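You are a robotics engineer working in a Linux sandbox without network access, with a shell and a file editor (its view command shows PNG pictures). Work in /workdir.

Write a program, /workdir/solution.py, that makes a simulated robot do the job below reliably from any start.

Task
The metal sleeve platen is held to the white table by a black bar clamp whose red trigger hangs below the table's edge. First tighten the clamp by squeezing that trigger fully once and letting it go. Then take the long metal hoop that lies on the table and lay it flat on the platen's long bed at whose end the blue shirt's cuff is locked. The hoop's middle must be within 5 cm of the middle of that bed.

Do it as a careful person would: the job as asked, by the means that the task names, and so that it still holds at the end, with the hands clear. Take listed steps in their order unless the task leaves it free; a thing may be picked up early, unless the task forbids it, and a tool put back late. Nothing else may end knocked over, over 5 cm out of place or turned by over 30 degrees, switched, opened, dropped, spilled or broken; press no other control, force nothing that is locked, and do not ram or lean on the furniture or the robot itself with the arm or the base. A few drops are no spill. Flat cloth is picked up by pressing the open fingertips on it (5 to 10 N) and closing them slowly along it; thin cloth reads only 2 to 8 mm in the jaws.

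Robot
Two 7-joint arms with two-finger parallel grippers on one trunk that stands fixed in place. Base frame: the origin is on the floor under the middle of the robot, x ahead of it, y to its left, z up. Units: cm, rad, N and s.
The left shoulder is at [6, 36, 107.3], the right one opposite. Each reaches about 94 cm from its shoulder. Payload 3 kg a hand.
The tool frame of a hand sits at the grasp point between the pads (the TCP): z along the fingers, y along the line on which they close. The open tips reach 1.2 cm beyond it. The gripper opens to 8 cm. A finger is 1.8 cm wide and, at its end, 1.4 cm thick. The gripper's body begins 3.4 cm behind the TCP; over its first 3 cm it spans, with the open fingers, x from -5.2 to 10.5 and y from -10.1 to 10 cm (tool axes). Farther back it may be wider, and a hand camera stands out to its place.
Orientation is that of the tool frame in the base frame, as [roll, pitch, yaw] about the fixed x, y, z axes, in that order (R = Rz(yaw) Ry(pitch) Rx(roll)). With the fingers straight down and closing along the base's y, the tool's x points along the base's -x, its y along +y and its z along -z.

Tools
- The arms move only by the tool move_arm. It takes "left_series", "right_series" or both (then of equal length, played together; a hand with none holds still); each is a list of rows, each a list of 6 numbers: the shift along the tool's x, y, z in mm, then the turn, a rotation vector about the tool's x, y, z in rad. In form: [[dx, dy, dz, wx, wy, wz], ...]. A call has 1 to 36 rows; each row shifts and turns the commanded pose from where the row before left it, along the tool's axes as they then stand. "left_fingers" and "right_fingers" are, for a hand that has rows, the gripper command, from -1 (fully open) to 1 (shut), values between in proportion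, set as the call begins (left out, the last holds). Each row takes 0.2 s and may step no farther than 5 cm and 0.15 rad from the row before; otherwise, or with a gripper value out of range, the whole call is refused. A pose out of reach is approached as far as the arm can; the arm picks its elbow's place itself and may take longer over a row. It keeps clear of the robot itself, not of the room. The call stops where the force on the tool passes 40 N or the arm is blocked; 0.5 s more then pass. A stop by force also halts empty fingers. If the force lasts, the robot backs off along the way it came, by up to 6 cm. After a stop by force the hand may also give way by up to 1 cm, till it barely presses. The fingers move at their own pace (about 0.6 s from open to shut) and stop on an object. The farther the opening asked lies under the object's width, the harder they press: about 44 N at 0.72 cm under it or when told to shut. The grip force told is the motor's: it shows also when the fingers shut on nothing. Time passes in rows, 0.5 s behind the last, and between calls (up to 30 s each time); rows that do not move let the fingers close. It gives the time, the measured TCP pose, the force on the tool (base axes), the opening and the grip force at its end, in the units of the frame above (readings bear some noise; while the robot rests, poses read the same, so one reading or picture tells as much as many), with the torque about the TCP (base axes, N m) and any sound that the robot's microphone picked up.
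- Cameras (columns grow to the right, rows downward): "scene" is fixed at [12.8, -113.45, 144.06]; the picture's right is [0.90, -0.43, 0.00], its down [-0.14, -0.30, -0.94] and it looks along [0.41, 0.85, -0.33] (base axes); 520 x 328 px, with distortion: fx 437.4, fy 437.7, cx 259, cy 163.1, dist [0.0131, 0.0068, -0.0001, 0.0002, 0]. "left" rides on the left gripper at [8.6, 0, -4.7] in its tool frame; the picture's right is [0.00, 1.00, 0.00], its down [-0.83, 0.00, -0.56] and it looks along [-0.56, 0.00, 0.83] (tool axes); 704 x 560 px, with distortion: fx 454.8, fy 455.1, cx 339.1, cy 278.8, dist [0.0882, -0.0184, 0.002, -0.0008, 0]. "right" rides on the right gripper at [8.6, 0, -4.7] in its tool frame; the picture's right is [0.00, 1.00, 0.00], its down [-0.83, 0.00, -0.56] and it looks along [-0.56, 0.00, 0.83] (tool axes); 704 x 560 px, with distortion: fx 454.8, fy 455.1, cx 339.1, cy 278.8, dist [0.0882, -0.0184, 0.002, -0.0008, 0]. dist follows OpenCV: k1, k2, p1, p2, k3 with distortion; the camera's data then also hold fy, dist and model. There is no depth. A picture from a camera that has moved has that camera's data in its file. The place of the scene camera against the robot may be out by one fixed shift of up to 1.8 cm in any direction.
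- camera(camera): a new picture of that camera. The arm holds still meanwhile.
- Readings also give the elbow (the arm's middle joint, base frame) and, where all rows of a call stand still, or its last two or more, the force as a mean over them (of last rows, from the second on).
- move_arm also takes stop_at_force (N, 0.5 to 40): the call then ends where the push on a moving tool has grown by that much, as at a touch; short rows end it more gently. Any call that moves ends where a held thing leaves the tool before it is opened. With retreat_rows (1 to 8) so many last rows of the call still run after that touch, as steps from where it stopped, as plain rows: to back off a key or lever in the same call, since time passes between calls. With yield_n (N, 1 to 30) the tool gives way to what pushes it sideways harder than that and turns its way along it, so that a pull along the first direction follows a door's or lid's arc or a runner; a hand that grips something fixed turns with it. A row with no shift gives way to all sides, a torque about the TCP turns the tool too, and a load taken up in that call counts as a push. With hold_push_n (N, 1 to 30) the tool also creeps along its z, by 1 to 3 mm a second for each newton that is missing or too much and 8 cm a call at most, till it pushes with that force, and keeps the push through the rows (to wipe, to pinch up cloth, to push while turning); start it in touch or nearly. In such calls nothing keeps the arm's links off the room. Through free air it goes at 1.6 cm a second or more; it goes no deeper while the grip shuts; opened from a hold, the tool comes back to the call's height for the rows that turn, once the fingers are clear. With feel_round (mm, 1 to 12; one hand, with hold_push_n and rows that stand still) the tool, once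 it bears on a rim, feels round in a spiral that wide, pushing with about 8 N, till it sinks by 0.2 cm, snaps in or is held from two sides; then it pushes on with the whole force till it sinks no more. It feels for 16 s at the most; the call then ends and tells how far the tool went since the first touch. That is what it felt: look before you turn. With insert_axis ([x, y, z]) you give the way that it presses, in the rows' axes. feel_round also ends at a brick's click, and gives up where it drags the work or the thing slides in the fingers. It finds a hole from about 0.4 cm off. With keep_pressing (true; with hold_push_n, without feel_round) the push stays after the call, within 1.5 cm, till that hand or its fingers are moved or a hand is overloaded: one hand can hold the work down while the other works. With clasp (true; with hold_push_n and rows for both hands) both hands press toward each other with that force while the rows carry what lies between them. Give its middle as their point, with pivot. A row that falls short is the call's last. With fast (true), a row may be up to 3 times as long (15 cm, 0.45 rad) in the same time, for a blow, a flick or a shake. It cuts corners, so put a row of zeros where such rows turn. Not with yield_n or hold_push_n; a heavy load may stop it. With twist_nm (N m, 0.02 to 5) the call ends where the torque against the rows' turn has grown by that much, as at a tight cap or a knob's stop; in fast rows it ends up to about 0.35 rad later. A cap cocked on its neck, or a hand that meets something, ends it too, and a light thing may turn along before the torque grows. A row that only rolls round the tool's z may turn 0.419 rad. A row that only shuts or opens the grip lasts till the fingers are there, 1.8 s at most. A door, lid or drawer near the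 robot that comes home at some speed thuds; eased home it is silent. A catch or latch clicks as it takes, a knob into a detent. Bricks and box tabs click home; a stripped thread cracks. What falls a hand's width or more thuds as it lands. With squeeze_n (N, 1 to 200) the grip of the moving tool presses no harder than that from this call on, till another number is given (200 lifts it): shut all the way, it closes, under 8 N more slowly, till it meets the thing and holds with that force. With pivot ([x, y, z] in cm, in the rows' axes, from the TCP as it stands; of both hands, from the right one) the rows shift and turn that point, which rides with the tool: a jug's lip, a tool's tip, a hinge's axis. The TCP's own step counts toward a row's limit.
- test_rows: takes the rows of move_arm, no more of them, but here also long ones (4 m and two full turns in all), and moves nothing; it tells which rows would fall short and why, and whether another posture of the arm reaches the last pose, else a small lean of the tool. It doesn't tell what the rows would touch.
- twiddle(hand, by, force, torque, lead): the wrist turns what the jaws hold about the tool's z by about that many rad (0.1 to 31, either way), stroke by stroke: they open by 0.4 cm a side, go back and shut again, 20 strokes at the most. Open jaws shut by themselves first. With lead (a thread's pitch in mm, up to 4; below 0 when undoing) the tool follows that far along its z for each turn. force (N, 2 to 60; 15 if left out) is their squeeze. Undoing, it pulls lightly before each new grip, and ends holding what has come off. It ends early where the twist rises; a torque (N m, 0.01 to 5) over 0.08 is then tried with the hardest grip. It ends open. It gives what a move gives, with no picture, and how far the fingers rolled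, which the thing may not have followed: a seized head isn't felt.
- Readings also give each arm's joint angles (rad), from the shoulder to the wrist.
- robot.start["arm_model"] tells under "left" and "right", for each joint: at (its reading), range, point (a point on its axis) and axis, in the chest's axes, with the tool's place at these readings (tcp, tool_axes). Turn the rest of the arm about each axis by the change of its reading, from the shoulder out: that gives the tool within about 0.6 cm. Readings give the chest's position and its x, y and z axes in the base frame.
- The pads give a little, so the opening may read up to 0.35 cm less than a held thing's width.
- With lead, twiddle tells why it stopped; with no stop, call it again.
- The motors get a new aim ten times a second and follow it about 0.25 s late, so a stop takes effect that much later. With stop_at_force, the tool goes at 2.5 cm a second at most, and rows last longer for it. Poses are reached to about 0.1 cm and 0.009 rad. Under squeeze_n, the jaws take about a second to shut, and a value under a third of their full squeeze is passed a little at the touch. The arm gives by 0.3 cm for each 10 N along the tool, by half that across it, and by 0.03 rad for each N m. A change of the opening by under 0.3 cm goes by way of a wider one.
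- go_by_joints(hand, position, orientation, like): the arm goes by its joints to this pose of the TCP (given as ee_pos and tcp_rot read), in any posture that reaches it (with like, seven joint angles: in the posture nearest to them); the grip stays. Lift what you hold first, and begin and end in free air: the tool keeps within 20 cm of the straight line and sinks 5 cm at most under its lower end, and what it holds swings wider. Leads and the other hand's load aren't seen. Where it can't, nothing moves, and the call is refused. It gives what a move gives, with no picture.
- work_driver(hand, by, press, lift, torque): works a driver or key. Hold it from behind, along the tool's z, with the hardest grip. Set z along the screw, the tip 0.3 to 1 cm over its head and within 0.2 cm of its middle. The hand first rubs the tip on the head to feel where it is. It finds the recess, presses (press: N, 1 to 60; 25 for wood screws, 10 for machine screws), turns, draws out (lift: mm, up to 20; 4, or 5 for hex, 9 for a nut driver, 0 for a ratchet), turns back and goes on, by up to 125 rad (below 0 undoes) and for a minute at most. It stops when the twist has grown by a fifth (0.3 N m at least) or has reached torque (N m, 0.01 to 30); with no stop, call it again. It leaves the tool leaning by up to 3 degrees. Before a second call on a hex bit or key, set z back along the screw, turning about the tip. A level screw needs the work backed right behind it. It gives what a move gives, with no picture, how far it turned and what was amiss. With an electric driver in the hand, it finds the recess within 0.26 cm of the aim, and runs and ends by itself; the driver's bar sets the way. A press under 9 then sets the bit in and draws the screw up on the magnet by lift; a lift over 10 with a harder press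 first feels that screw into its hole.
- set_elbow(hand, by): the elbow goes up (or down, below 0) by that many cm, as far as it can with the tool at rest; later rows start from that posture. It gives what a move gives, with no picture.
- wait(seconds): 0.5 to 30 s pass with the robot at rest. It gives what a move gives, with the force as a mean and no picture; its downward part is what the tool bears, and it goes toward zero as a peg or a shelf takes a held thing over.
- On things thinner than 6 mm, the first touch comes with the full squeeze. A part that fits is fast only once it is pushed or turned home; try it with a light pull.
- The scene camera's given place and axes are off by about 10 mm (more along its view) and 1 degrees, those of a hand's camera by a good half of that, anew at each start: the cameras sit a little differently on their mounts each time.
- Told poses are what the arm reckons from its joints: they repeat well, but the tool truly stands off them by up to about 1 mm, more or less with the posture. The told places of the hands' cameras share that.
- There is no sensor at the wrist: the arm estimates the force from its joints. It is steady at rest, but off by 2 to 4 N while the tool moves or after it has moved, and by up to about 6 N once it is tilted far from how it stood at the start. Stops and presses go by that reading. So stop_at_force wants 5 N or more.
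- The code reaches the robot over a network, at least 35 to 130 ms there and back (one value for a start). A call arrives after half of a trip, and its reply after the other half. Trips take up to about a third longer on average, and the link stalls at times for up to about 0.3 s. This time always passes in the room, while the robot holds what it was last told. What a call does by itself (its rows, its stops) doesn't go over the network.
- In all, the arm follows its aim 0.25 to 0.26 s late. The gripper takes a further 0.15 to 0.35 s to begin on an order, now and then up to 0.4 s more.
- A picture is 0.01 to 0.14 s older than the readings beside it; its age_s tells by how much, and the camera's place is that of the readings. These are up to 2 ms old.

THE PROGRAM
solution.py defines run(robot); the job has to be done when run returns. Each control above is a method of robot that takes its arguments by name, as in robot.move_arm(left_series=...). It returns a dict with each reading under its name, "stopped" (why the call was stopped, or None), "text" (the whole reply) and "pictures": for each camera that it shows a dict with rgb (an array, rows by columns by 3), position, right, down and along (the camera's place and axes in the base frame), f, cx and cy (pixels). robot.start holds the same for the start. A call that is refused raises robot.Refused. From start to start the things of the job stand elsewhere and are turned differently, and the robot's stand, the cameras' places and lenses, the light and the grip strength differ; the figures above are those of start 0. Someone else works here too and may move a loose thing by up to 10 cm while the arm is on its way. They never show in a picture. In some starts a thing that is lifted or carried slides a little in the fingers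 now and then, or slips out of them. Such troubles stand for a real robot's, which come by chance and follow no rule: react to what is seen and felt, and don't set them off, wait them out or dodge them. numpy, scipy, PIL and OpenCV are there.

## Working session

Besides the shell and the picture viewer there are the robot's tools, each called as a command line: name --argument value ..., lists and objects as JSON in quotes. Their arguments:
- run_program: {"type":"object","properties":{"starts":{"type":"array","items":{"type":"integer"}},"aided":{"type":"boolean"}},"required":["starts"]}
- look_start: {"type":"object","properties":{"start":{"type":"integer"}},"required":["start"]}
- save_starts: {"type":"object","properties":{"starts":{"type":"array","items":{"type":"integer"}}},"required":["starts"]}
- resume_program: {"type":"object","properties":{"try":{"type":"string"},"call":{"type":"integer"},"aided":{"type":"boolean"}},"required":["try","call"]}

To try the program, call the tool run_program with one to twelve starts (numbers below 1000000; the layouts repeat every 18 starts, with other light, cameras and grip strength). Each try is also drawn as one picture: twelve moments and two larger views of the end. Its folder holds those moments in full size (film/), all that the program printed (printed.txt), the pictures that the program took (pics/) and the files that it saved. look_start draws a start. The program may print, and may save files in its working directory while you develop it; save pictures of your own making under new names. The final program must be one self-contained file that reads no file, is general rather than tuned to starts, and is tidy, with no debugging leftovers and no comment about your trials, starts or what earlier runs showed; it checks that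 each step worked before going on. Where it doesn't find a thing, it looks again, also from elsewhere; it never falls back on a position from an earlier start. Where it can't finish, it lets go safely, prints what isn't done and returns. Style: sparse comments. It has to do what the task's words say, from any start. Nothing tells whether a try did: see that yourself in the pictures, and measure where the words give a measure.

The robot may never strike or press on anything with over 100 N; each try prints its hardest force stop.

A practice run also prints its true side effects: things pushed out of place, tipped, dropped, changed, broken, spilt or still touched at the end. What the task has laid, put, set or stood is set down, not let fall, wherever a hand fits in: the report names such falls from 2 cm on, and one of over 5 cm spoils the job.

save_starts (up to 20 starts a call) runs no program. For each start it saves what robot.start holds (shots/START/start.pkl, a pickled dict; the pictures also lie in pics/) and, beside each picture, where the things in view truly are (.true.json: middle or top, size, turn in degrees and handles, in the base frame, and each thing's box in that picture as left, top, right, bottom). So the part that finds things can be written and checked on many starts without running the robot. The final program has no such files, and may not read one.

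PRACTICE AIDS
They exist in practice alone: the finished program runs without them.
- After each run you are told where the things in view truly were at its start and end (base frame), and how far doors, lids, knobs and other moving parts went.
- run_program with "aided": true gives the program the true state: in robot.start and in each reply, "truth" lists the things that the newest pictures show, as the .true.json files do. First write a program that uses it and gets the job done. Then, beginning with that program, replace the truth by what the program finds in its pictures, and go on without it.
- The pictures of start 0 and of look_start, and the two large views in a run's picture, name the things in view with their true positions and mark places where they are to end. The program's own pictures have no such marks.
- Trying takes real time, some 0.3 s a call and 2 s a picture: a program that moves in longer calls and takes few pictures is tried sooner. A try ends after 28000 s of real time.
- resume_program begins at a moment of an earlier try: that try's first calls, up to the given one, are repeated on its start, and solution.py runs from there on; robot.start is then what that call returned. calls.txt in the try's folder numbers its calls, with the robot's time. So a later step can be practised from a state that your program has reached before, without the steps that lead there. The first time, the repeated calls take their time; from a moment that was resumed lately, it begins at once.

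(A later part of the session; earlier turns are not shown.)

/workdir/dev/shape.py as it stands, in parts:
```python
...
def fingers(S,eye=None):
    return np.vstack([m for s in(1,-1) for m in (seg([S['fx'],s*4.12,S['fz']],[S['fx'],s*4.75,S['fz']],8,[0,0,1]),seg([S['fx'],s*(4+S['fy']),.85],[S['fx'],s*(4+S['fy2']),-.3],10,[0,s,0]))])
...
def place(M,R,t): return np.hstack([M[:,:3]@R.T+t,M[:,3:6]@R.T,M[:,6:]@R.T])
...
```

View /workdir/dev/o.png

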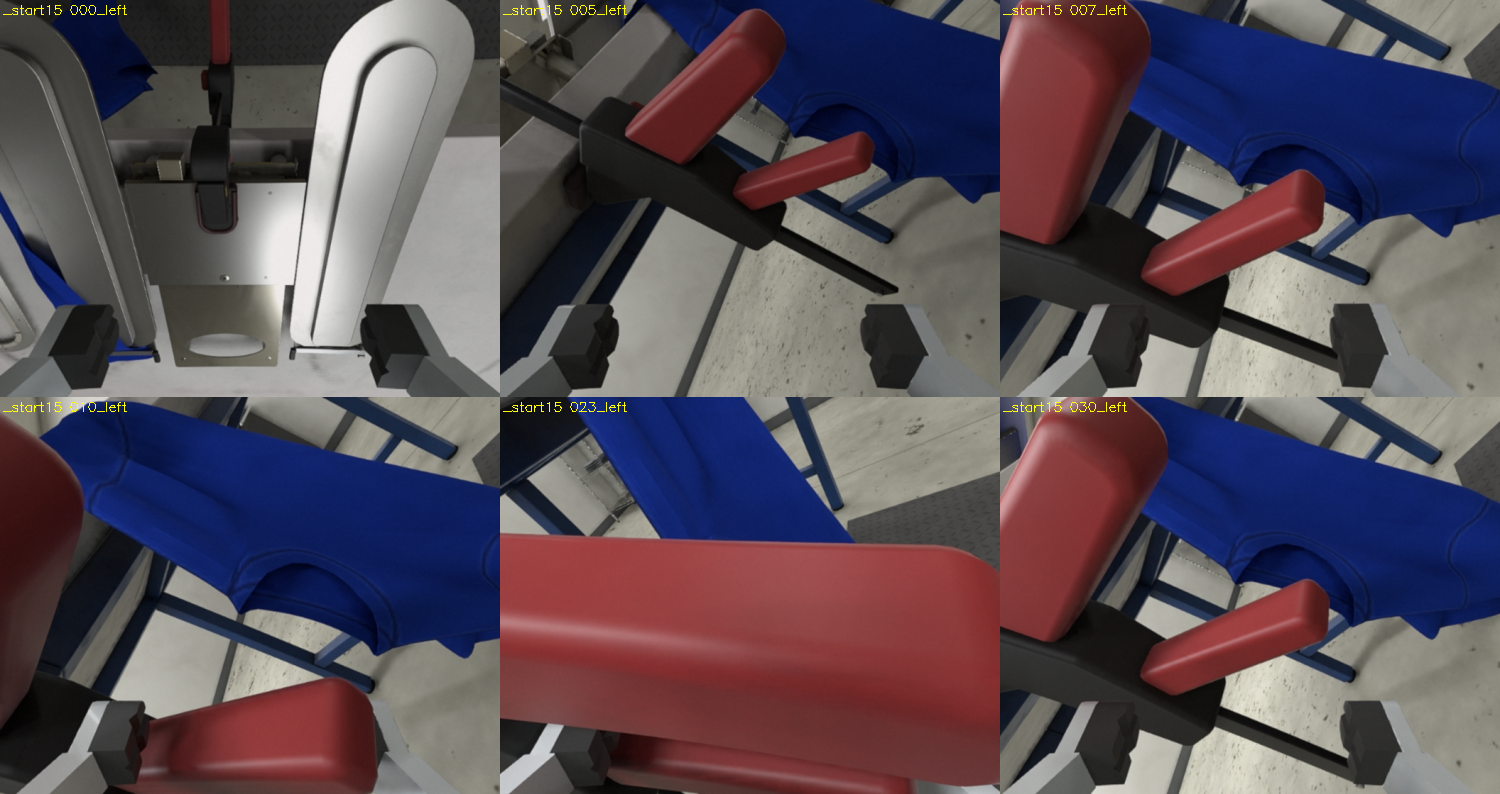

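```bash
cd /workdir/dev; python -c "
import pickle,numpy as np
np.set_printoptions(precision=2,suppress=True)
X,S=pickle.load(open('shape.pkl','rb'))
print({k:round(float(v),2) for k,v in S.items()})
for k in X:
    if k[1] in('left','right'): print(k,X[k]*[1,1,1,57.3,57.3,57.3])
d=pickle.load(open('../shots/0/start.pkl','rb'))
print({k:(v if k!='rgb' else v.shape) for k,v in d['pictures']['left'].items()})
from scipy.spatial.transform import Rotation as Rot
for s in range(0,18,2):
    d=pickle.load(open(f'../shots/{s}/start.pkl','rb')); p=d['pictures']['right']; R=Rot.from_euler('xyz',d['right_tcp_rot']).as_matrix()
    print(s,R.T@(np.array(p['position'])-d['right_ee_pos']),R.T@p['along'],p['f'],p['cx'],p['cy'],p['rgb'].shape,p['dist'])
"
```

```text
{'fx': 0.84, 'fz': 1.03, 'fy': 1.01, 'fy2': 1.02, 'zp': 0.78, 'zs': 0.95, 'si': 4.06, 'so': 5.21, 'ho': 7.52, 'tab': 4.44, 'e0': 25.61, 'e1': 25.61, 'hr': -24.09, 'he': 31.59, 'se': 21.3, 'zl': 0.11, 'zt': 1.53, 'pw': 3.47, 'pc': -24.11, 'bw': 7.48, 'bc': -24.07, 'sp': 39.99, 'pe': 24.82, 'be': 25.0, 'hx0': -12.45, 'hz0': 4.4, 'hx1': -12.17, 'hz1': 3.5, 'hz2': 5.37, 'hz3': 8.27, 'hw': 0.63, 'hr_': 0.82, 'tx0': -9.92, 'tz0': -3.44, 'tx1': -9.76, 'tz1': -3.83, 'tz2': -1.31, 'tz3': 0.11, 'tw': 0.6, 'tr': 0.55, 'df': -1.95, 'dcx': -0.76, 'dcy': -1.52}
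(0, 'left') [-1.15 -0.2  -0.82  0.07  0.7   0.05]
(0, 'right') [ 0.07  0.1  -0.26  0.34  0.06  0.52]
(3, 'left') [-0.12  0.12 -0.73 -0.09  0.19  0.33]
(3, 'right') [-0.46 -0.29 -0.79  0.47 -0.65 -0.11]
(4, 'left') [ 0.24 -0.05 -0.01 -0.01  0.25  0.29]
(4, 'right') [-0.12  0.38 -0.2   0.37 -0.2   0.61]
(7, 'left') [-0.69  0.45  0.58 -0.07 -0.23 -0.7 ]
(7, 'right') [ 0.06 -0.21  0.55  0.16 -0.22 -0.1 ]
(9, 'left') [-0.39 -0.45  1.21 -0.31  0.17  0.09]
(9, 'right') [-0.12  0.03 -0.65  0.2   0.23  0.02]
(11, 'left') [ 0.18 -0.12 -0.12  0.67  0.2  -0.56]
(11, 'right') [-0.74 -0.47 -0.16 -0.08 -0.35  0.25]
(12, 'left') [ 0.55 -0.45  0.96  0.46 -0.3  -0.9 ]
(12, 'right') [-0.6   0.08 -0.23  0.24  0.2  -0.43]
(15, 'left') [ 0.12 -0.27 -0.94 -0.93 -0.35  0.09]
(15, 'right') [-0.19 -0.39  1.62  0.28 -0.2  -0.09]
{'position': array([ 49.29,  34.24, 125.76]), 'right': array([-0.,  1.,  0.]), 'down': array([0.83, 0.  , 0.56]), 'along': array([ 0.56,  0.  , -0.83]), 'f': 454.8, 'cx': 339.1, 'cy': 278.8, 'fy': 455.1, 'dist': array([ 0.09, -0.02,  0.  , -0.  ,  0.  ]), 'model': 'radial', 'age_s': 0.09, 'rgb': (560, 704, 3)}
0 [ 8.59  0.05 -4.89] [-0.56  0.    0.83] 454.8 339.1 278.8 (560, 704, 3) [ 0.09 -0.02  0.   -0.    0.  ]
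2 [ 8.6  -0.03 -4.84] [-0.56 -0.    0.83] 454.8 339.1 278.8 (560, 704, 3) [ 0.09 -0.02  0.   -0.    0.  ]
4 [ 8.53 -0.03 -4.84] [-0.56  0.    0.83] 454.8 339.1 278.8 (560, 704, 3) [ 0.09 -0.02  0.   -0.    0.  ]
6 [ 8.58  0.04 -4.82] [-0.56 -0.    0.83] 454.8 339.1 278.8 (560, 704, 3) [ 0.09 -0.02  0.   -0.    0.  ]
8 [ 8.55  0.02 -4.81] [-0.56 -0.    0.83] 454.8 339.1 278.8 (560, 704, 3) [ 0.09 -0.02  0.   -0.    0.  ]
10 [ 8.63 -0.03 -4.82] [-0.56  0.    0.83] 454.8 339.1 278.8 (560, 704, 3) [ 0.09 -0.02  0.   -0.    0.  ]
12 [ 8.57 -0.05 -4.86] [-0.56 -0.    0.83] 454.8 339.1 278.8 (560, 704, 3) [ 0.09 -0.02  0.   -0.    0.  ]
14 [ 8.59  0.03 -4.81] [-0.56  0.    0.83] 454.8 339.1 278.8 (560, 704, 3) [ 0.09 -0.02  0.   -0.    0.  ]
16 [ 8.53 -0.01 -4.79] [-0.56  0.    0.83] 454.8 339.1 278.8 (560, 704, 3) [ 0.09 -0.02  0.   -0.    0.  ]
```

```bash
cd /workdir/dev; python -c "
import pickle,numpy as np
np.set_printoptions(precision=3,suppress=True)
from scipy.spatial.transform import Rotation as Rot
for h in('left','right'):
  o=[]
  for s in range(0,18):
    d=pickle.load(open(f'../shots/{s}/start.pkl','rb')); p=d['pictures'][h]; R=Rot.from_euler('xyz',d[h+'_tcp_rot']).as_matrix()
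    o.append(np.r_[R.T@(np.array(p['position'])-d[h+'_ee_pos']),R.T@p['along'],np.array(d['arm_model'][h]['tcp'])+[0,0,107.3]-d[h+'_ee_pos']])
  print(np.mean(o,0),np.std(o,0))
print(d['arm_model']['left'])
"
```

```text
[ 8.592 -0.002 -4.705 -0.562  0.     0.827 -0.006 -0.002 -0.003] [0.031 0.029 0.014 0.001 0.001 0.001 0.01  0.006 0.009]
[ 8.574 -0.004 -4.826 -0.562  0.     0.827 -0.004  0.002 -0.001] [0.026 0.031 0.026 0.001 0.001 0.001 0.006 0.01  0.012]
{'at': [0.10315, -0.08988, -0.00489, 1.80519, 0.00035, 1.42681, 0.09948], 'range': [[-2.86234, 2.86234], [-1.72788, 1.72788], [-2.86234, 2.86234], [0.10472, 3.03687], [-2.86234, 2.86234], [-0.57596, 3.12414], [-3.64774, 2.07694]], 'point': [[6.0, 36.0, 0.0], [6.0, 36.0, 0.0], [3.18, 36.29, 31.47], [11.36, 35.49, 32.21], [50.36, 31.64, 34.84], [50.36, 31.64, 34.84], [59.11, 30.77, 24.13]], 'axis': [[0.0, 0.0, -1.0], [0.1029, 0.9947, 0.0], [0.0892, -0.0092, -0.996], [0.0981, 0.9952, -0.0004], [-0.9848, 0.0972, 0.1442], [0.0981, 0.9952, -0.0008], [0.0008, 0.0007, 1.0]], 'slides': [False, False, False, False, False, False, False], 'tcp': [59.1, 30.76, 14.13], 'tool_axes': [[-1.0, -0.0012, 0.0008], [-0.0012, 1.0, -0.0007], [-0.0008, -0.0007, -1.0]]}
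```

```bash
mkdir -p /workdir/dev/src; cd /workdir/dev/src; cat > a_geo.py <<'E'
"""Tighten the bar clamp, then lay the sleeve hoop on the bed that holds the blue cuff.

Poses are 4x4 matrices in the base frame; lengths are in cm.
"""
import cv2
import numpy as np
from numpy.linalg import inv, norm
from scipy import fft, ndimage
from scipy.spatial.transform import Rotation


class GiveUp(Exception):
    pass


# ---------------------------------------------------------------- geometry

def make_pose(position, axes):
    pose = np.eye(4)
    pose[:3, :3], pose[:3, 3] = axes, position
    return pose


def shift(x, y, z):
    return make_pose([x, y, z], np.eye(3))


def turn(axis, degrees):
    return make_pose(0, Rotation.from_euler(axis, degrees, degrees=True).as_matrix())


def from_step(step):
    return make_pose(step[:3], Rotation.from_rotvec(step[3:]).as_matrix())


def to_step(pose):
    return np.r_[pose[:3, 3], Rotation.from_matrix(pose[:3, :3]).as_rotvec()]


def moved(pose, points):
    return points @ pose[:3, :3].T + pose[:3, 3]


def unit(v):
    return v / np.maximum(norm(v, axis=-1, keepdims=True), 1e-9)


def grid(*axes):
    return np.stack(np.meshgrid(*axes, indexing="ij"), -1)


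def yaw_of(pose):
    return np.degrees(np.arctan2(pose[1, 0], pose[0, 0]))


def tilt_of(pose):
    return np.degrees(np.arccos(np.clip(pose[2, 2], -1, 1)))


def hand_down(x, y, z, yaw=0, lean=0):
    """Fingers down and leaning forward, with the camera behind them."""
    return shift(x, y, z) @ turn("z", yaw) @ turn("y", 180 - lean)


E
cat > b_shapes.py <<'E'
# ---------------------------------------------------------------- outlines
# Each row of an outline holds a point, its tangent and its outward direction.

BED_OFFSET = 20.0
BED_HALF_WIDTH = 7.5
BED_HEIGHT = 6.8
PAD_HEIGHT = 1.5
HANDLE = [(-3, 8.27), (-12.45, 4.4), (-12.17, 3.5), (-3, 5.37)]
TRIGGER = [(-1.5, 0.11), (-9.92, -3.44), (-9.76, -3.83), (-1.5, -1.31)]


def segment(a, b, count, outward):
    directions = np.r_[unit(np.subtract(b, a)), outward]
    return np.c_[np.linspace(a, b, count), np.tile(directions, (count, 1))]


def rails(x0, x1, half_width, z, count):
    return np.vstack([segment([x0, s * half_width, z], [x1, s * half_width, z], count, [0, s, 0])
                      for s in (1, -1)])


def crossbar(x, half_width, z, count):
    return segment([x, -half_width, z], [x, half_width, z], count, [1, 0, 0])


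def round_end(x, radius, z, count):
    a = np.radians(np.linspace(100, 260, count))
    outward = np.c_[np.cos(a), np.sin(a), 0 * a]
    return np.c_[[x, 0, z] + radius * outward, np.cross([0, 0, 1], outward), outward]


def finger_outline(gap):
    y = gap / 2
    return np.vstack([edge for s in (1, -1) for edge in (
        segment([0.84, s * (y + 0.12), 1.03], [0.84, s * (y + 0.75), 1.03], 8, [0, 0, 1]),
        segment([0.84, s * (y + 1.01), 0.85], [0.84, s * (y + 1.01), -0.3], 10, [0, s, 0]))])


def lever_outline(profile, half_width, radius, eye):
    """Silhouette of a bar with rounded edges; the profile is (x, z) from the trigger's pivot."""
    corners = np.array([[x, 0, z] for x, z in profile])
    side = np.array([0, 1.0, 0])
    edges = []
    for a, b, count in zip(corners, corners[1:], (10, 4, 10)):
        face = np.cross(side, unit(b - a))
        face *= np.sign(face @ (a - corners.mean(0)))
        edges += [(a + half_width * s, b + half_width * s, count, face, s) for s in (side, -side)]
    for before, c, after in zip(corners, corners[1:], corners[2:]):
        edges.append((c - half_width * side, c + half_width * side, 4, unit(c - before), unit(c - after)))
    rows = [np.zeros((0, 9))]
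    for a, b, count, one, other in edges:
        outward = unit(np.cross(b - a, eye - a))
        outward *= np.sign(outward @ (one + other))
        if min(outward @ one, outward @ other) > 0:
            rows.append(segment(a + radius * outward, b + radius * outward, count, outward))
    return np.vstack(rows)


def clamp_outline(eye):
    return np.vstack([lever_outline(HANDLE, 0.63, 0.82, eye), lever_outline(TRIGGER, 0.6, 0.55, eye)])


BED = np.vstack([round_end(-24.07, 7.48, 0.1, 20), rails(-24, 18, 7.48, 0.1, 20),
                 round_end(-24.1, 3.47, 1.53, 12), rails(-24, 20, 3.47, 1.53, 20),
                 crossbar(24.8, 1.5, 1.53, 3)])
PLATEN = np.vstack([BED + s * BED_OFFSET * np.eye(9)[1] for s in (1, -1)])
HOOP = np.vstack([round_end(-24.05, 7.5, 0.78, 24), rails(-24, 21, 7.5, 0.78, 20),
                  round_end(-24.05, 5.2, 0.95, 10), rails(-23, 20.5, 5.2, 0.95, 20),
                  round_end(-24.05, 4.05, 0.95, 10), rails(-23, 20.5, 4.05, 0.95, 20),
                  crossbar(25.0, 2.5, 0.95, 8), crossbar(26.2, 2.5, 0.95, 8),
                  crossbar(31.55, 3.3, 0.78, 12), rails(27.7, 30.2, 4.45, 0.78, 4)])


E
cat > c_vision.py <<'E'
# ---------------------------------------------------------------- vision

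class Body:
    """A pose to be estimated, with its spread in cm and degrees about a first guess."""

    def __init__(self, pose, spread, outline=None, channel="grey", signed=False):
        self.pose = self.guess = pose
        self.spread = np.r_[spread[:3], np.radians(spread[3:])]
        self.outline = outline if callable(outline) else lambda eye: outline
        self.channel, self.signed = channel, signed


class View:
    """A hand camera's picture; mount is the camera's deviation from its told place."""

    def __init__(self, picture, mount, tool, gap):
        self.lens, self.mount, self.tool, self.gap = picture, mount, tool, gap
        self.told = make_pose(picture["position"], np.c_[picture["right"], picture["down"], picture["along"]])
        rgb = cv2.GaussianBlur(np.asarray(picture["rgb"], np.float32), (0, 0), 0.8)
        r, g, b = cv2.split(rgb)
        self.channels = {"grey": np.sqrt(255 * rgb.mean(2)), "not red": 3 * (g - r),
                         "red": np.float32(r > 1.5 * np.maximum(g, b) + 6),
                         "blue": np.float32(b > 1.6 * np.maximum(r, g) + 10)}
        self.channels["soft"] = cv2.GaussianBlur(self.channels["grey"], (0, 0), 1.2)

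    @property
    def camera(self):
        return self.told @ self.mount.pose

    def pixels(self, local):
        lens = self.lens
        depth = np.maximum(local[..., 2], 1e-3)
        x, y = np.clip(local[..., 0] / depth, -1.2, 1.2), np.clip(local[..., 1] / depth, -1.2, 1.2)
        k1, k2, p1, p2, k3 = lens.get("dist", np.zeros(5))
        r = x * x + y * y
        scale = 1 + r * (k1 + r * (k2 + r * k3))
        u = lens["f"] * (x * scale + 2 * p1 * x * y + p2 * (r + 2 * x * x))
        v = lens.get("fy", lens["f"]) * (y * scale + 2 * p2 * x * y + p1 * (r + 2 * y * y))
        return np.stack([u + lens["cx"] - 0.5, v + lens["cy"] - 0.5], -1)

    def inside(self, pixels):
        rows, columns = self.channels["grey"].shape
        return ((pixels > 4) & (pixels < [columns - 5, rows - 5])).all(-1)

    def project(self, points):
        """Pixels of points, and whether they are in the picture and not behind the fingers."""
        pixels = self.pixels(moved(inv(self.camera), points))
        eye = (inv(self.tool) @ self.camera)[:3, 3]
        ray = moved(inv(self.tool), points) - eye
        part = (eye[0] - 0.9) / np.maximum(-ray[..., 0], 1e-6)
        hit = eye + ray * part[..., None]
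        hidden = (part < 0.9) & (hit[..., 2] < 1.3) & (abs(hit[..., 1]) > self.gap / 2 - 0.7)
        return pixels, self.inside(pixels) & ~hidden

    def read(self, channel, pixels):
        return ndimage.map_coordinates(self.channels[channel], [pixels[..., 1], pixels[..., 0]],
                                       order=1, mode="nearest")


def colour_share(views, channel, points):
    """Share of the points (second last axis) that show this colour where they are in view."""
    hits = count = 0
    for view in views:
        pixels, shown = view.project(points)
        hits += (view.read(channel, pixels) * shown).sum(-1)
        count += shown.sum(-1)
    return hits / (count + points.shape[-2])


def match_edges(view, body, reach):
    """For each shown outline point: the pixel distance to the picture's edge (nan if there is
    none within reach cm) and its derivatives by the body's and the mount's pose."""
    to_camera = inv(view.camera) @ body.pose
    outline = body.outline(inv(to_camera)[:3, 3])
    pixels, shown = view.project(moved(body.pose, outline[:, :3]))
    if not shown.any():
        return np.zeros(0), np.zeros((0, 6)), np.zeros((0, 6))
    pixels = pixels[shown]
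    points, tangents, outwards = np.hsplit(outline[shown], 3)
    local = moved(to_camera, points)
    along = unit(view.pixels(moved(to_camera, points + 0.05 * tangents)) - pixels)
    across = along[:, ::-1] * [1, -1]
    across *= np.sign(((view.pixels(moved(to_camera, points + 0.05 * outwards)) - pixels) * across).sum(1))[:, None]

    radius = np.clip(reach * view.lens["f"] / local[:, 2:], 2.5, 30 * reach + 2.5)
    half = np.ceil(radius.max()) + 1
    steps = np.arange(-half, half + 0.1, 0.5)
    line = pixels[:, None] + steps[:, None] * across[:, None]
    profile = sum(view.read(body.channel, line + s * along[:, None]) for s in (-2, 0, 2)) / 3
    slope = profile[:, 2:] - profile[:, :-2]
    slope = slope if body.signed else abs(slope)
    a, b, c, steps = slope[:, :-2], slope[:, 1:-1], slope[:, 2:], steps[2:-2]
    merit = (b >= a) * (b > c) * (b > 1.5) * (abs(steps) <= radius) * np.sqrt(abs(b)) * np.exp(-2 * (steps / radius) ** 2)
    best = np.arange(len(merit)), merit.argmax(1)
    distance = steps[best[1]] + 0.25 * (a - c)[best] / np.minimum((a - 2 * b + c)[best], -1e-6)
    distance[merit[best] == 0] = np.nan

    pull = np.stack([((view.pixels(local + 0.01 * e) - pixels) * across).sum(1) / 0.01 for e in np.eye(3)], 1)
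    on_body = pull @ to_camera[:3, :3]
    return distance, np.c_[on_body, np.cross(points, on_body)], -np.c_[pull, np.cross(local, pull)]


def fit(sightings, free, reach):
    """Move the free bodies until the outlines of all (view, body) pairs lie on the pictures' edges."""
    for span in np.r_[np.geomspace(reach, 0.15, 9), 0.15, 0.15]:
        weights = np.concatenate([body.spread ** -2 for body in free])
        matrix = np.diag(weights)
        vector = weights * np.concatenate([to_step(inv(body.pose) @ body.guess) for body in free])
        for view, seen in sightings:
            distance, by_body, by_mount = match_edges(view, seen, span)
            found = np.isfinite(distance)
            jacobian = np.hstack([by_body * (body is seen) + by_mount * (body is view.mount) for body in free])[found]
            weighted = jacobian.T / (distance[found] ** 2 + (4 * span) ** 2) / 2
            matrix += weighted @ jacobian
            vector += weighted @ distance[found]
        for body, step in zip(free, np.linalg.solve(matrix, vector).reshape(-1, 6)):
            body.pose = body.pose @ from_step(step)


def agreement(views, body):
    """Share of the body's shown outline that lies on edges."""
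    distance = np.concatenate([match_edges(view, body, 0.15)[0] for view in views])
    return (abs(distance) < 1.5).sum() / (len(distance) + 10)


def search_plane(views, outline, plane, size, yaws, cell=0.4):
    """Best score and pose of an outline lying on the plane, within size cm of its origin."""
    count = fft.next_fast_len(int(2 * (size + 40) / cell))
    axis = (np.arange(count) - count // 2) * cell
    points = moved(plane, grid(axis, axis, [outline[:, 2].mean()])[:, :, 0])
    field, cover = 0, 0
    for view in views:
        pixels, shown = view.project(points)
        dx, dy = np.gradient(view.read("soft", pixels))
        field += shown * (dx + 1j * dy) ** 2 / (dx * dx + dy * dy + 16)
        cover += shown
    spectrum = fft.fft2(ndimage.gaussian_filter(field / np.maximum(cover, 1), 0.7).astype(np.complex64))
    allowed = np.hypot(axis, axis[:, None]) <= size
    best = -1, plane
    for yaw in yaws:
        pose = turn("z", yaw)
        i, j = np.round(moved(pose, outline[:, :3])[:, :2] / cell).astype(int).T
        template = np.zeros_like(spectrum)
        np.add.at(template, (i, j), (moved(pose, outline[:, 6:]) @ [1, 1j, 0]) ** 2 / len(outline))
        score = fft.ifft2(spectrum * fft.fft2(template).conj()).real * allowed
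        i, j = np.unravel_index(score.argmax(), score.shape)
        if score[i, j] > best[0]:
            best = score[i, j], plane @ shift(axis[i], axis[j], 0) @ pose
    return best


def guess_mount(views):
    """Shift of a hand camera at which its own fingertips appear where they are."""
    view = views[0]
    outline = finger_outline(view.gap)
    to_camera = inv(view.told) @ view.tool
    best = np.zeros(3)
    for size, step in (2.4, 0.16), (0.3, 0.05):
        axis = np.arange(-size, size + 0.01, step)
        shifts = best + grid(axis, axis, axis).reshape(-1, 1, 3)
        outer, inner = (view.pixels(moved(to_camera, outline[:, :3] + s * outline[:, 6:]) - shifts)
                        for s in (step, -step))
        contrast = sum(np.clip(v.read("soft", outer) - v.read("soft", inner), -25, 40) for v in views)
        best = shifts[(contrast * view.inside(outer)).sum(1).argmax(), 0]
    return shift(*best)


E
cat > d_arm.py <<'E'
# ---------------------------------------------------------------- arms

class Arm:
    def __init__(self, robot, hand):
        self.robot, self.hand = robot, hand
        self.mount = Body(np.eye(4), [0.7, 0.7, 0.9, 0.6, 0.6, 0.6])
        self.shoulder = np.add(robot.start["chest position"], robot.start["arm_model"][hand]["point"][0])
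        self.take(robot.start)
        self.aim = self.pose

    def take(self, reply):
        def value(name):
            return np.array(reply[f"{self.hand}_{name}"], float)
        self.pose = make_pose(value("ee_pos"), Rotation.from_euler("xyz", value("tcp_rot")).as_matrix())
        self.force, self.torque, self.gap = value("force"), value("wrist_torque"), float(value("finger_gap"))
        self.stopped, self.heard = reply.get("stopped"), str(reply.get("heard") or "")

    def view(self, reply=None):
        reply = reply or self.robot.camera(camera=self.hand)
        return View(reply["pictures"][self.hand], self.mount, self.pose, self.gap)

    def slack(self, tool):
        """How far the arm is from being stretched at this tool pose."""
        x, y, z = moved(inv(tool), self.shoulder)
        return 71.9 - np.hypot(z + 20.7, np.hypot(x, y) - 8.8)

    def play(self, rows, gap=None, **options):
        if gap is not None:
            options[self.hand + "_fingers"] = 1 - gap / 4
        for first in range(0, len(rows), 36):
            self.take(self.robot.move_arm(**{self.hand + "_series": rows[first:first + 36]}, **options))
            if self.stopped:
                break

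    def move(self, *targets, step=4.0, twist=0.12, **options):
        """Straight lines through the targets; tells whether the last was reached."""
        rows = []
        for target in targets:
            way = to_step(inv(self.aim) @ target)
            count = int(max(norm(way[:3]) / step, norm(way[3:]) / twist)) + 1
            poses = [from_step(way * i / count) for i in range(count + 1)]
            rows += [(to_step(inv(a) @ b) * [10, 10, 10, 1, 1, 1]).tolist() for a, b in zip(poses, poses[1:])]
            self.aim = target
        self.play(rows, **options)
        if self.stopped or norm((self.pose - self.aim)[:3, 3]) > 2:
            self.aim = self.pose
            return False
        return True

    def set_gap(self, gap):
        self.play([[0.0] * 6] * 6, gap)
        if self.stopped:
            self.aim = self.pose

    def swing(self, target, posture):
        orientation = Rotation.from_matrix(target[:3, :3]).as_euler("xyz")
        self.take(self.robot.go_by_joints(hand=self.hand, position=target[:3, 3].tolist(),
                                          orientation=orientation.tolist(), like=posture))
        self.aim = self.pose

    def look_from(self, target):
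        self.move(target, gap=8)
        return self.view()


E
cat > x_survey.py <<'E'
import pickle
def truth(o):
    t=o['truth']
    if isinstance(t,dict): t=t.get('things',t)
    return {a['name']:a for a in t}
def trigger_pose(yaw,spin,slope=20,roll=0):
    return turn('y',-slope)@turn('x',roll)@turn('z',yaw)@make_pose(0,[[0,0,1],[1,0,0],[0,1,0]])@turn('z',spin)
def run(robot):
    L,R=Arm(robot,'left'),Arm(robot,'right'); T=truth(robot.start); V=[]
    def keep(a,v,tag): V.append((a.hand,tag,v.lens,v.tool,v.gap)); a.stopped and print(tag,a.stopped)
    keep(L,L.view(robot.start),'s'); keep(R,R.view(robot.start),'s')
    keep(L,L.look_from(hand_down(52,28,134)),'a'); keep(R,R.look_from(hand_down(52,-14,134,20)),'a')
    P=shift(*T['first sleeve bed']['top'])@shift(0,20,0)
    for p in(hand_down(-27,-22,17,0,15),hand_down(-14,-42,22,60),hand_down(-25,-36,26,25)):
        keep(R,R.look_from(P@p),'b')
    keep(R,R.look_from(P@hand_down(-18,-54,34)),'h')
    h=T['sleeve hoop']; H=shift(*h['centre'][:2],90)@turn('z',(h['yaw']+90)%180-90)
    keep(R,R.look_from(H@hand_down(-26,0,26,0,-3)),'h')
    keep(R,R.look_from(H@hand_down(-8,0,10,0,18)),'h')
    R.move(P@hand_down(-18,-54,34))
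    for p in(hand_down(-15,2,33,-75,8),hand_down(-25,-6,22,30,5),hand_down(-26,14,25,-35)):
        keep(L,L.look_from(P@p),'b')
    C=shift(*T['clamp trigger']['pivot'])
    L.swing(C@shift(-20,38,42)@trigger_pose(-50,150,0,30),[-1.5,-.27,.3,2.35,.8,1.9,-.8])
    L.swing(C@shift(-20,36,7)@trigger_pose(-60,135),[-1.55,1.05,.35,2,.7,1.7,-.8]); keep(L,L.view(),'c')
    L.swing(C@shift(-12,12,0)@trigger_pose(-60,135),[-1.5,1.35,.6,2.35,.9,1.,-1]); keep(L,L.view(),'c')
    G=C@turn('y',-20)@shift(-6.9,0,0)@trigger_pose(-72,124.3,0)
    L.swing(G@turn('z',13)@shift(0,0,-5),[-1.5,1.45,.6,2.3,.9,1.,-1]); keep(L,L.view(),'c')
    print(robot.wait(seconds=.5)['left_joint angles'],L.force)
    pickle.dump((T,V),open('views.pkl','wb'))
E
cat a_geo.py b_shapes.py c_vision.py d_arm.py x_survey.py > /workdir/solution.py; cd ..; python - <<'E'
import sys; sys.path.insert(0,'..')
from solution import *
from base import side
from scipy.spatial.transform import Rotation as Rot
def spin(R,a): return R@Rot.from_euler('z',a,degrees=True).as_matrix()
print(abs(trigger_pose(-50,150,0,30)[:3,:3]-spin(side(-50,0,-30),150)).max(), abs(trigger_pose(-72,124.3)[:3,:3]-spin(side(-72,20),124.3)).max())
E
```

```text
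1.1102230246251565e-16 1.1102230246251565e-16
```

run_program --starts '[0,2,4,7,11,12,15,17]' --aided true

```text
start 0: the program ran to its end; ended at 39 s after 31 calls; force stops 0; side effects: none; picture: runs/016_start0/film.png
truly, at the start (base frame, cm): clamp trigger middle [53.7, 29.6, 69.1], turned to -0.0 degrees (shut 0.0, open 24.0); sleeve hoop middle [92.1, -23.4, 90.6], turned 28.0 degrees; first sleeve bed top [79.3, 9.2, 96.8], turned 0.0 degrees; bar clamp middle [67.2, 29.6, 79.1], turned 0.0 degrees; sleeve platen middle [82.3, 29.1, 94.1], turned 0.0 degrees; clamp release button middle [59.3, 27.4, 80.6], slid to -0.0 (shut 0.0, open 0.6); clamp jaw middle [60.9, 29.6, 77.4], slid to 0.05 (shut 0.0, open -10.5)
truly, at the end (base frame, cm): clamp trigger middle [53.7, 29.6, 69.1], turned to -0.0 degrees (shut 0.0, open 24.0); sleeve hoop middle [92.1, -23.4, 90.6], turned 28.0 degrees; first sleeve bed top [79.3, 9.2, 96.8], turned 0.0 degrees; clamp jaw middle [60.9, 29.6, 77.4], slid to 0.05 (shut 0.0, open -10.5); clamp release button middle [59.3, 27.4, 80.6], slid to -0.0 (shut 0.0, open 0.6); bar clamp middle [67.2, 29.6, 79.1], turned 0.0 degrees; sleeve platen middle [82.3, 29.1, 94.1], turned 0.0 degrees; long-sleeved shirt middle [65.4, -3.6, 55.5], its own corners (two of the hem, then the upper outer ends) [[63.8, -6.1, 21.7], [58.3, -11.4, 48.2], [64.8, 11.2, 82.4], [62.3, 4.9, 38.3]], the middle of its top edge [65.3, 12.1, 59.6], 22% lying open
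truly, parts that move: clamp trigger turns from 0 (shut) to 24 (open) degrees: -0 at the start, -0 to -0 on the way, -0 at the end; clamp release button slides from 0 (shut) to 6 (open) mm: -0 at the start, -0 to -0 on the way, -0 at the end; clamp jaw slides from 0 (shut) to -105 (open) mm: 0.5 at the start, 0.5 to 0.5 on the way, 0.5 at the end; first cuff lock turns from 0 (shut) to 100 (open) degrees: 0.7 at the start, 0.7 to 0.7 on the way, 0.7 at the end
[-1.239, 1.41, 0.639, 2.002, 0.761, 1.079, -0.855] [ 3.6 -0.5 -0.1]

start 2: the program ran to its end; ended at 41 s after 31 calls; force stops 0; side effects: none; picture: runs/016_start2/film.png
truly, at the start (base frame, cm): clamp trigger middle [43.7, 24.6, 69.1], turned to -0.0 degrees (shut 0.0, open 24.0); sleeve hoop middle [94.0, -28.0, 90.6], turned -149.0 degrees; first sleeve bed top [69.3, 4.2, 96.8], turned 0.0 degrees; bar clamp middle [57.2, 24.6, 79.1], turned 0.0 degrees; sleeve platen middle [72.3, 24.1, 94.1], turned 0.0 degrees; clamp release button middle [49.3, 22.4, 80.6], slid to -0.0 (shut 0.0, open 0.6); clamp jaw middle [50.9, 24.6, 77.4], slid to 0.05 (shut 0.0, open -10.5)
truly, at the end (base frame, cm): clamp trigger middle [43.7, 24.6, 69.1], turned to -0.0 degrees (shut 0.0, open 24.0); sleeve hoop middle [94.0, -28.0, 90.6], turned -149.0 degrees; first sleeve bed top [69.3, 4.2, 96.8], turned 0.0 degrees; clamp jaw middle [50.9, 24.6, 77.4], slid to 0.05 (shut 0.0, open -10.5); clamp release button middle [49.3, 22.4, 80.6], slid to -0.0 (shut 0.0, open 0.6); bar clamp middle [57.2, 24.6, 79.1], turned 0.0 degrees; sleeve platen middle [72.3, 24.1, 94.1], turned 0.0 degrees; long-sleeved shirt middle [55.4, -8.6, 55.5], its own corners (two of the hem, then the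 upper outer ends) [[53.8, -11.1, 21.7], [48.3, -16.4, 48.2], [54.8, 6.2, 82.4], [52.3, -0.1, 38.3]], the middle of its top edge [55.3, 7.1, 59.6], 22% lying open
truly, parts that move: clamp trigger turns from 0 (shut) to 24 (open) degrees: -0 at the start, -0 to -0 on the way, -0 at the end; clamp release button slides from 0 (shut) to 6 (open) mm: -0 at the start, -0 to -0 on the way, -0 at the end; clamp jaw slides from 0 (shut) to -105 (open) mm: 0.5 at the start, 0.5 to 0.5 on the way, 0.5 at the end; first cuff lock turns from 0 (shut) to 100 (open) degrees: 0.7 at the start, 0.7 to 0.7 on the way, 0.7 at the end
[-1.349, 1.386, 0.578, 2.278, 0.747, 0.956, -1.033] [3.5 0.1 0.1]

start 4: the program ran to its end; ended at 38 s after 31 calls; force stops 0; side effects: none; picture: runs/016_start4/film.png
truly, at the start (base frame, cm): clamp trigger middle [48.7, 24.6, 69.1], turned to -0.0 degrees (shut 0.0, open 24.0); sleeve hoop middle [87.5, -35.4, 90.6], turned 165.0 degrees; first sleeve bed top [74.3, 4.2, 96.8], turned 0.0 degrees; bar clamp middle [62.2, 24.6, 79.1], turned 0.0 degrees; sleeve platen middle [77.3, 24.1, 94.1], turned 0.0 degrees; clamp release button middle [54.3, 22.4, 80.6], slid to -0.0 (shut 0.0, open 0.6); clamp jaw middle [55.9, 24.6, 77.4], slid to 0.05 (shut 0.0, open -10.5)
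truly, at the end (base frame, cm): clamp trigger middle [48.7, 24.6, 69.1], turned to -0.0 degrees (shut 0.0, open 24.0); sleeve hoop middle [87.5, -35.4, 90.6], turned 165.0 degrees; first sleeve bed top [74.3, 4.2, 96.8], turned 0.0 degrees; clamp jaw middle [55.9, 24.6, 77.4], slid to 0.05 (shut 0.0, open -10.5); clamp release button middle [54.3, 22.4, 80.6], slid to -0.0 (shut 0.0, open 0.6); bar clamp middle [62.2, 24.6, 79.1], turned 0.0 degrees; sleeve platen middle [77.3, 24.1, 94.1], turned 0.0 degrees; long-sleeved shirt middle [60.4, -8.6, 55.5], its own corners (two of the hem, then the upper outer ends) [[58.8, -11.1, 21.7], [53.3, -16.4, 48.2], [59.8, 6.2, 82.4], [57.3, -0.1, 38.3]], the middle of its top edge [60.3, 7.1, 59.6], 22% lying open
truly, parts that move: clamp trigger turns from 0 (shut) to 24 (open) degrees: -0 at the start, -0 to -0 on the way, -0 at the end; clamp release button slides from 0 (shut) to 6 (open) mm: -0 at the start, -0 to -0 on the way, -0 at the end; clamp jaw slides from 0 (shut) to -105 (open) mm: 0.5 at the start, 0.5 to 0.5 on the way, 0.5 at the end
[-1.288, 1.426, 0.637, 2.171, 0.777, 0.96, -0.965] [-1.9  5.3 -2.4]

start 7: the program ran to its end; ended at 39 s after 31 calls; force stops 0; side effects: none; picture: runs/016_start7/film.png
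truly, at the start (base frame, cm): clamp trigger middle [43.7, 24.6, 69.1], turned to -0.0 degrees (shut 0.0, open 24.0); sleeve hoop middle [81.0, -34.3, 90.6], turned -149.0 degrees; first sleeve bed top [69.3, 4.2, 96.8], turned 0.0 degrees; bar clamp middle [57.2, 24.6, 79.1], turned 0.0 degrees; sleeve platen middle [72.3, 24.1, 94.1], turned 0.0 degrees
truly, at the end (base frame, cm): clamp trigger middle [43.7, 24.6, 69.1], turned to -0.0 degrees (shut 0.0, open 24.0); sleeve hoop middle [81.0, -34.3, 90.6], turned -149.0 degrees; first sleeve bed top [69.3, 4.2, 96.8], turned 0.0 degrees; clamp jaw middle [50.9, 24.6, 77.4], slid to 0.05 (shut 0.0, open -10.5); clamp release button middle [49.3, 22.4, 80.6], slid to -0.0 (shut 0.0, open 0.6); bar clamp middle [57.2, 24.6, 79.1], turned 0.0 degrees; sleeve platen middle [72.3, 24.1, 94.1], turned 0.0 degrees; long-sleeved shirt middle [55.4, -8.6, 55.5], its own corners (two of the hem, then the upper outer ends) [[53.8, -11.1, 21.7], [48.3, -16.4, 48.2], [54.8, 6.2, 82.4], [52.3, -0.1, 38.3]], the middle of its top edge [55.3, 7.1, 59.6], 22% lying open
truly, parts that move: clamp trigger turns from 0 (shut) to 24 (open) degrees: -0 at the start, -0 to -0 on the way, -0 at the end; clamp release button slides from 0 (shut) to 6 (open) mm: -0 at the start, -0 to -0 on the way, -0 at the end; clamp jaw slides from 0 (shut) to -105 (open) mm: 0.5 at the start, 0.5 to 0.5 on the way, 0.5 at the end
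[-1.344, 1.391, 0.576, 2.272, 0.75, 0.963, -1.037] [ 2.1 -0.9 -0.7]

start 11: the program ran to its end; ended at 38 s after 31 calls; force stops 0; side effects: none; picture: runs/016_start11/film.png
truly, at the start (base frame, cm): clamp trigger middle [53.7, 19.6, 69.1], turned to -0.0 degrees (shut 0.0, open 24.0); sleeve hoop middle [90.8, -41.1, 90.6], turned 28.0 degrees; first sleeve bed top [79.3, -0.8, 96.8], turned 0.0 degrees; bar clamp middle [67.2, 19.6, 79.1], turned 0.0 degrees; sleeve platen middle [82.3, 19.1, 94.1], turned 0.0 degrees; clamp release button middle [59.3, 17.4, 80.6], slid to -0.0 (shut 0.0, open 0.6); clamp jaw middle [60.9, 19.6, 77.4], slid to 0.05 (shut 0.0, open -10.5)
truly, at the end (base frame, cm): clamp trigger middle [53.7, 19.6, 69.1], turned to -0.0 degrees (shut 0.0, open 24.0); sleeve hoop middle [90.8, -41.1, 90.6], turned 28.0 degrees; first sleeve bed top [79.3, -0.8, 96.8], turned 0.0 degrees; clamp jaw middle [60.9, 19.6, 77.4], slid to 0.05 (shut 0.0, open -10.5); clamp release button middle [59.3, 17.4, 80.6], slid to -0.0 (shut 0.0, open 0.6); bar clamp middle [67.2, 19.6, 79.1], turned 0.0 degrees; sleeve platen middle [82.3, 19.1, 94.1], turned 0.0 degrees; long-sleeved shirt middle [65.4, -13.6, 55.5], its own corners (two of the hem, then the upper outer ends) [[63.8, -16.1, 21.7], [58.3, -21.4, 48.2], [64.8, 1.2, 82.4], [62.3, -5.1, 38.3]], the middle of its top edge [65.3, 2.1, 59.6], 22% lying open
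truly, parts that move: clamp trigger turns from 0 (shut) to 24 (open) degrees: -0 at the start, -0 to -0 on the way, -0 at the end; clamp release button slides from 0 (shut) to 6 (open) mm: -0 at the start, -0 to -0 on the way, -0 at the end; clamp jaw slides from 0 (shut) to -105 (open) mm: 0.5 at the start, 0.5 to 0.5 on the way, 0.5 at the end
[-1.178, 1.517, 0.728, 2.084, 0.838, 0.871, -0.949] [3.6 0.5 3.9]

start 12: the program ran to its end; ended at 38 s after 31 calls; force stops 0; side effects: none; picture: runs/016_start12/film.png
truly, at the start (base frame, cm): clamp trigger middle [53.7, 29.6, 69.1], turned to -0.0 degrees (shut 0.0, open 24.0); sleeve hoop middle [88.0, -17.6, 90.6], turned -175.0 degrees; first sleeve bed top [79.3, 9.2, 96.8], turned 0.0 degrees; bar clamp middle [67.2, 29.6, 79.1], turned 0.0 degrees; sleeve platen middle [82.3, 29.1, 94.1], turned 0.0 degrees
truly, at the end (base frame, cm): clamp trigger middle [53.7, 29.6, 69.1], turned to -0.0 degrees (shut 0.0, open 24.0); sleeve hoop middle [88.0, -17.6, 90.6], turned -175.0 degrees; first sleeve bed top [79.3, 9.2, 96.8], turned 0.0 degrees; clamp jaw middle [60.9, 29.6, 77.4], slid to 0.05 (shut 0.0, open -10.5); bar clamp middle [67.2, 29.6, 79.1], turned 0.0 degrees; sleeve platen middle [82.3, 29.1, 94.1], turned 0.0 degrees; long-sleeved shirt middle [65.4, -3.6, 55.5], its own corners (two of the hem, then the upper outer ends) [[63.8, -6.1, 21.7], [58.3, -11.4, 48.2], [64.8, 11.2, 82.4], [62.3, 4.9, 38.3]], the middle of its top edge [65.3, 12.1, 59.6], 22% lying open
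truly, parts that move: clamp trigger turns from 0 (shut) to 24 (open) degrees: -0 at the start, -0 to -0 on the way, -0 at the end; clamp release button slides from 0 (shut) to 6 (open) mm: -0 at the start, -0 to -0 on the way, -0 at the end; clamp jaw slides from 0 (shut) to -105 (open) mm: 0.5 at the start, 0.5 to 0.5 on the way, 0.5 at the end; first cuff lock turns from 0 (shut) to 100 (open) degrees: 0.7 at the start, 0.7 to 0.7 on the way, 0.7 at the end
[-1.239, 1.412, 0.639, 2.002, 0.763, 1.077, -0.857] [ 3.8 -0.2 -0.1]

start 15: the program ran to its end; ended at 39 s after 31 calls; force stops 0; side effects: none; picture: runs/016_start15/film.png
truly, at the start (base frame, cm): clamp trigger middle [53.7, 19.6, 69.1], turned to -0.0 degrees (shut 0.0, open 24.0); sleeve hoop middle [84.6, -28.5, 90.6], turned 179.0 degrees; first sleeve bed top [79.3, -0.8, 96.8], turned 0.0 degrees; bar clamp middle [67.2, 19.6, 79.1], turned 0.0 degrees; sleeve platen middle [82.3, 19.1, 94.1], turned 0.0 degrees
truly, at the end (base frame, cm): clamp trigger middle [53.7, 19.6, 69.1], turned to -0.0 degrees (shut 0.0, open 24.0); sleeve hoop middle [84.6, -28.5, 90.6], turned 179.0 degrees; first sleeve bed top [79.3, -0.8, 96.8], turned 0.0 degrees; clamp jaw middle [60.9, 19.6, 77.4], slid to 0.05 (shut 0.0, open -10.5); clamp release button middle [59.3, 17.4, 80.6], slid to -0.0 (shut 0.0, open 0.6); bar clamp middle [67.2, 19.6, 79.1], turned 0.0 degrees; sleeve platen middle [82.3, 19.1, 94.1], turned 0.0 degrees; long-sleeved shirt middle [65.4, -13.6, 55.5], its own corners (two of the hem, then the upper outer ends) [[63.8, -16.1, 21.7], [58.3, -21.4, 48.2], [64.8, 1.2, 82.4], [62.3, -5.1, 38.3]], the middle of its top edge [65.3, 2.1, 59.6], 22% lying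 open
truly, parts that move: clamp trigger turns from 0 (shut) to 24 (open) degrees: -0 at the start, -0 to -0 on the way, -0 at the end; clamp release button slides from 0 (shut) to 6 (open) mm: -0 at the start, -0 to -0 on the way, -0 at the end; clamp jaw slides from 0 (shut) to -105 (open) mm: 0.5 at the start, 0.5 to 0.5 on the way, 0.5 at the end; first cuff lock turns from 0 (shut) to 100 (open) degrees: 0.7 at the start, 0.7 to 0.7 on the way, 0.7 at the end
[-1.178, 1.52, 0.73, 2.084, 0.84, 0.869, -0.949] [-3.9  0.   2.8]

start 17: the program ran to its end; ended at 39 s after 31 calls; force stops 0; side effects: none; picture: runs/016_start17/film.png
truly, at the start (base frame, cm): clamp trigger middle [48.7, 29.6, 69.1], turned to -0.0 degrees (shut 0.0, open 24.0); sleeve hoop middle [88.7, -24.8, 90.6], turned 3.0 degrees; first sleeve bed top [74.3, 9.2, 96.8], turned 0.0 degrees; bar clamp middle [62.2, 29.6, 79.1], turned 0.0 degrees; sleeve platen middle [77.3, 29.1, 94.1], turned 0.0 degrees; clamp release button middle [54.3, 27.4, 80.6], slid to -0.0 (shut 0.0, open 0.6); clamp jaw middle [55.9, 29.6, 77.4], slid to 0.05 (shut 0.0, open -10.5)
truly, at the end (base frame, cm): clamp trigger middle [48.7, 29.6, 69.1], turned to -0.0 degrees (shut 0.0, open 24.0); sleeve hoop middle [88.7, -24.8, 90.6], turned 3.0 degrees; first sleeve bed top [74.3, 9.2, 96.8], turned 0.0 degrees; clamp jaw middle [55.9, 29.6, 77.4], slid to 0.05 (shut 0.0, open -10.5); clamp release button middle [54.3, 27.4, 80.6], slid to -0.0 (shut 0.0, open 0.6); bar clamp middle [62.2, 29.6, 79.1], turned 0.0 degrees; sleeve platen middle [77.3, 29.1, 94.1], turned 0.0 degrees; long-sleeved shirt middle [60.4, -3.6, 55.5], its own corners (two of the hem, then the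 upper outer ends) [[58.8, -6.1, 21.7], [53.3, -11.4, 48.2], [59.8, 11.2, 82.4], [57.3, 4.9, 38.3]], the middle of its top edge [60.3, 12.1, 59.6], 22% lying open
truly, parts that move: clamp trigger turns from 0 (shut) to 24 (open) degrees: -0 at the start, -0 to -0 on the way, -0 at the end; clamp release button slides from 0 (shut) to 6 (open) mm: -0 at the start, -0 to -0 on the way, -0 at the end; clamp jaw slides from 0 (shut) to -105 (open) mm: 0.5 at the start, 0.5 to 0.5 on the way, 0.5 at the end; first cuff lock turns from 0 (shut) to 100 (open) degrees: 0.7 at the start, 0.7 to 0.7 on the way, 0.7 at the end
[-1.328, 1.381, 0.604, 2.121, 0.716, 1.061, -0.909] [-1.   0.8  2.2]
```

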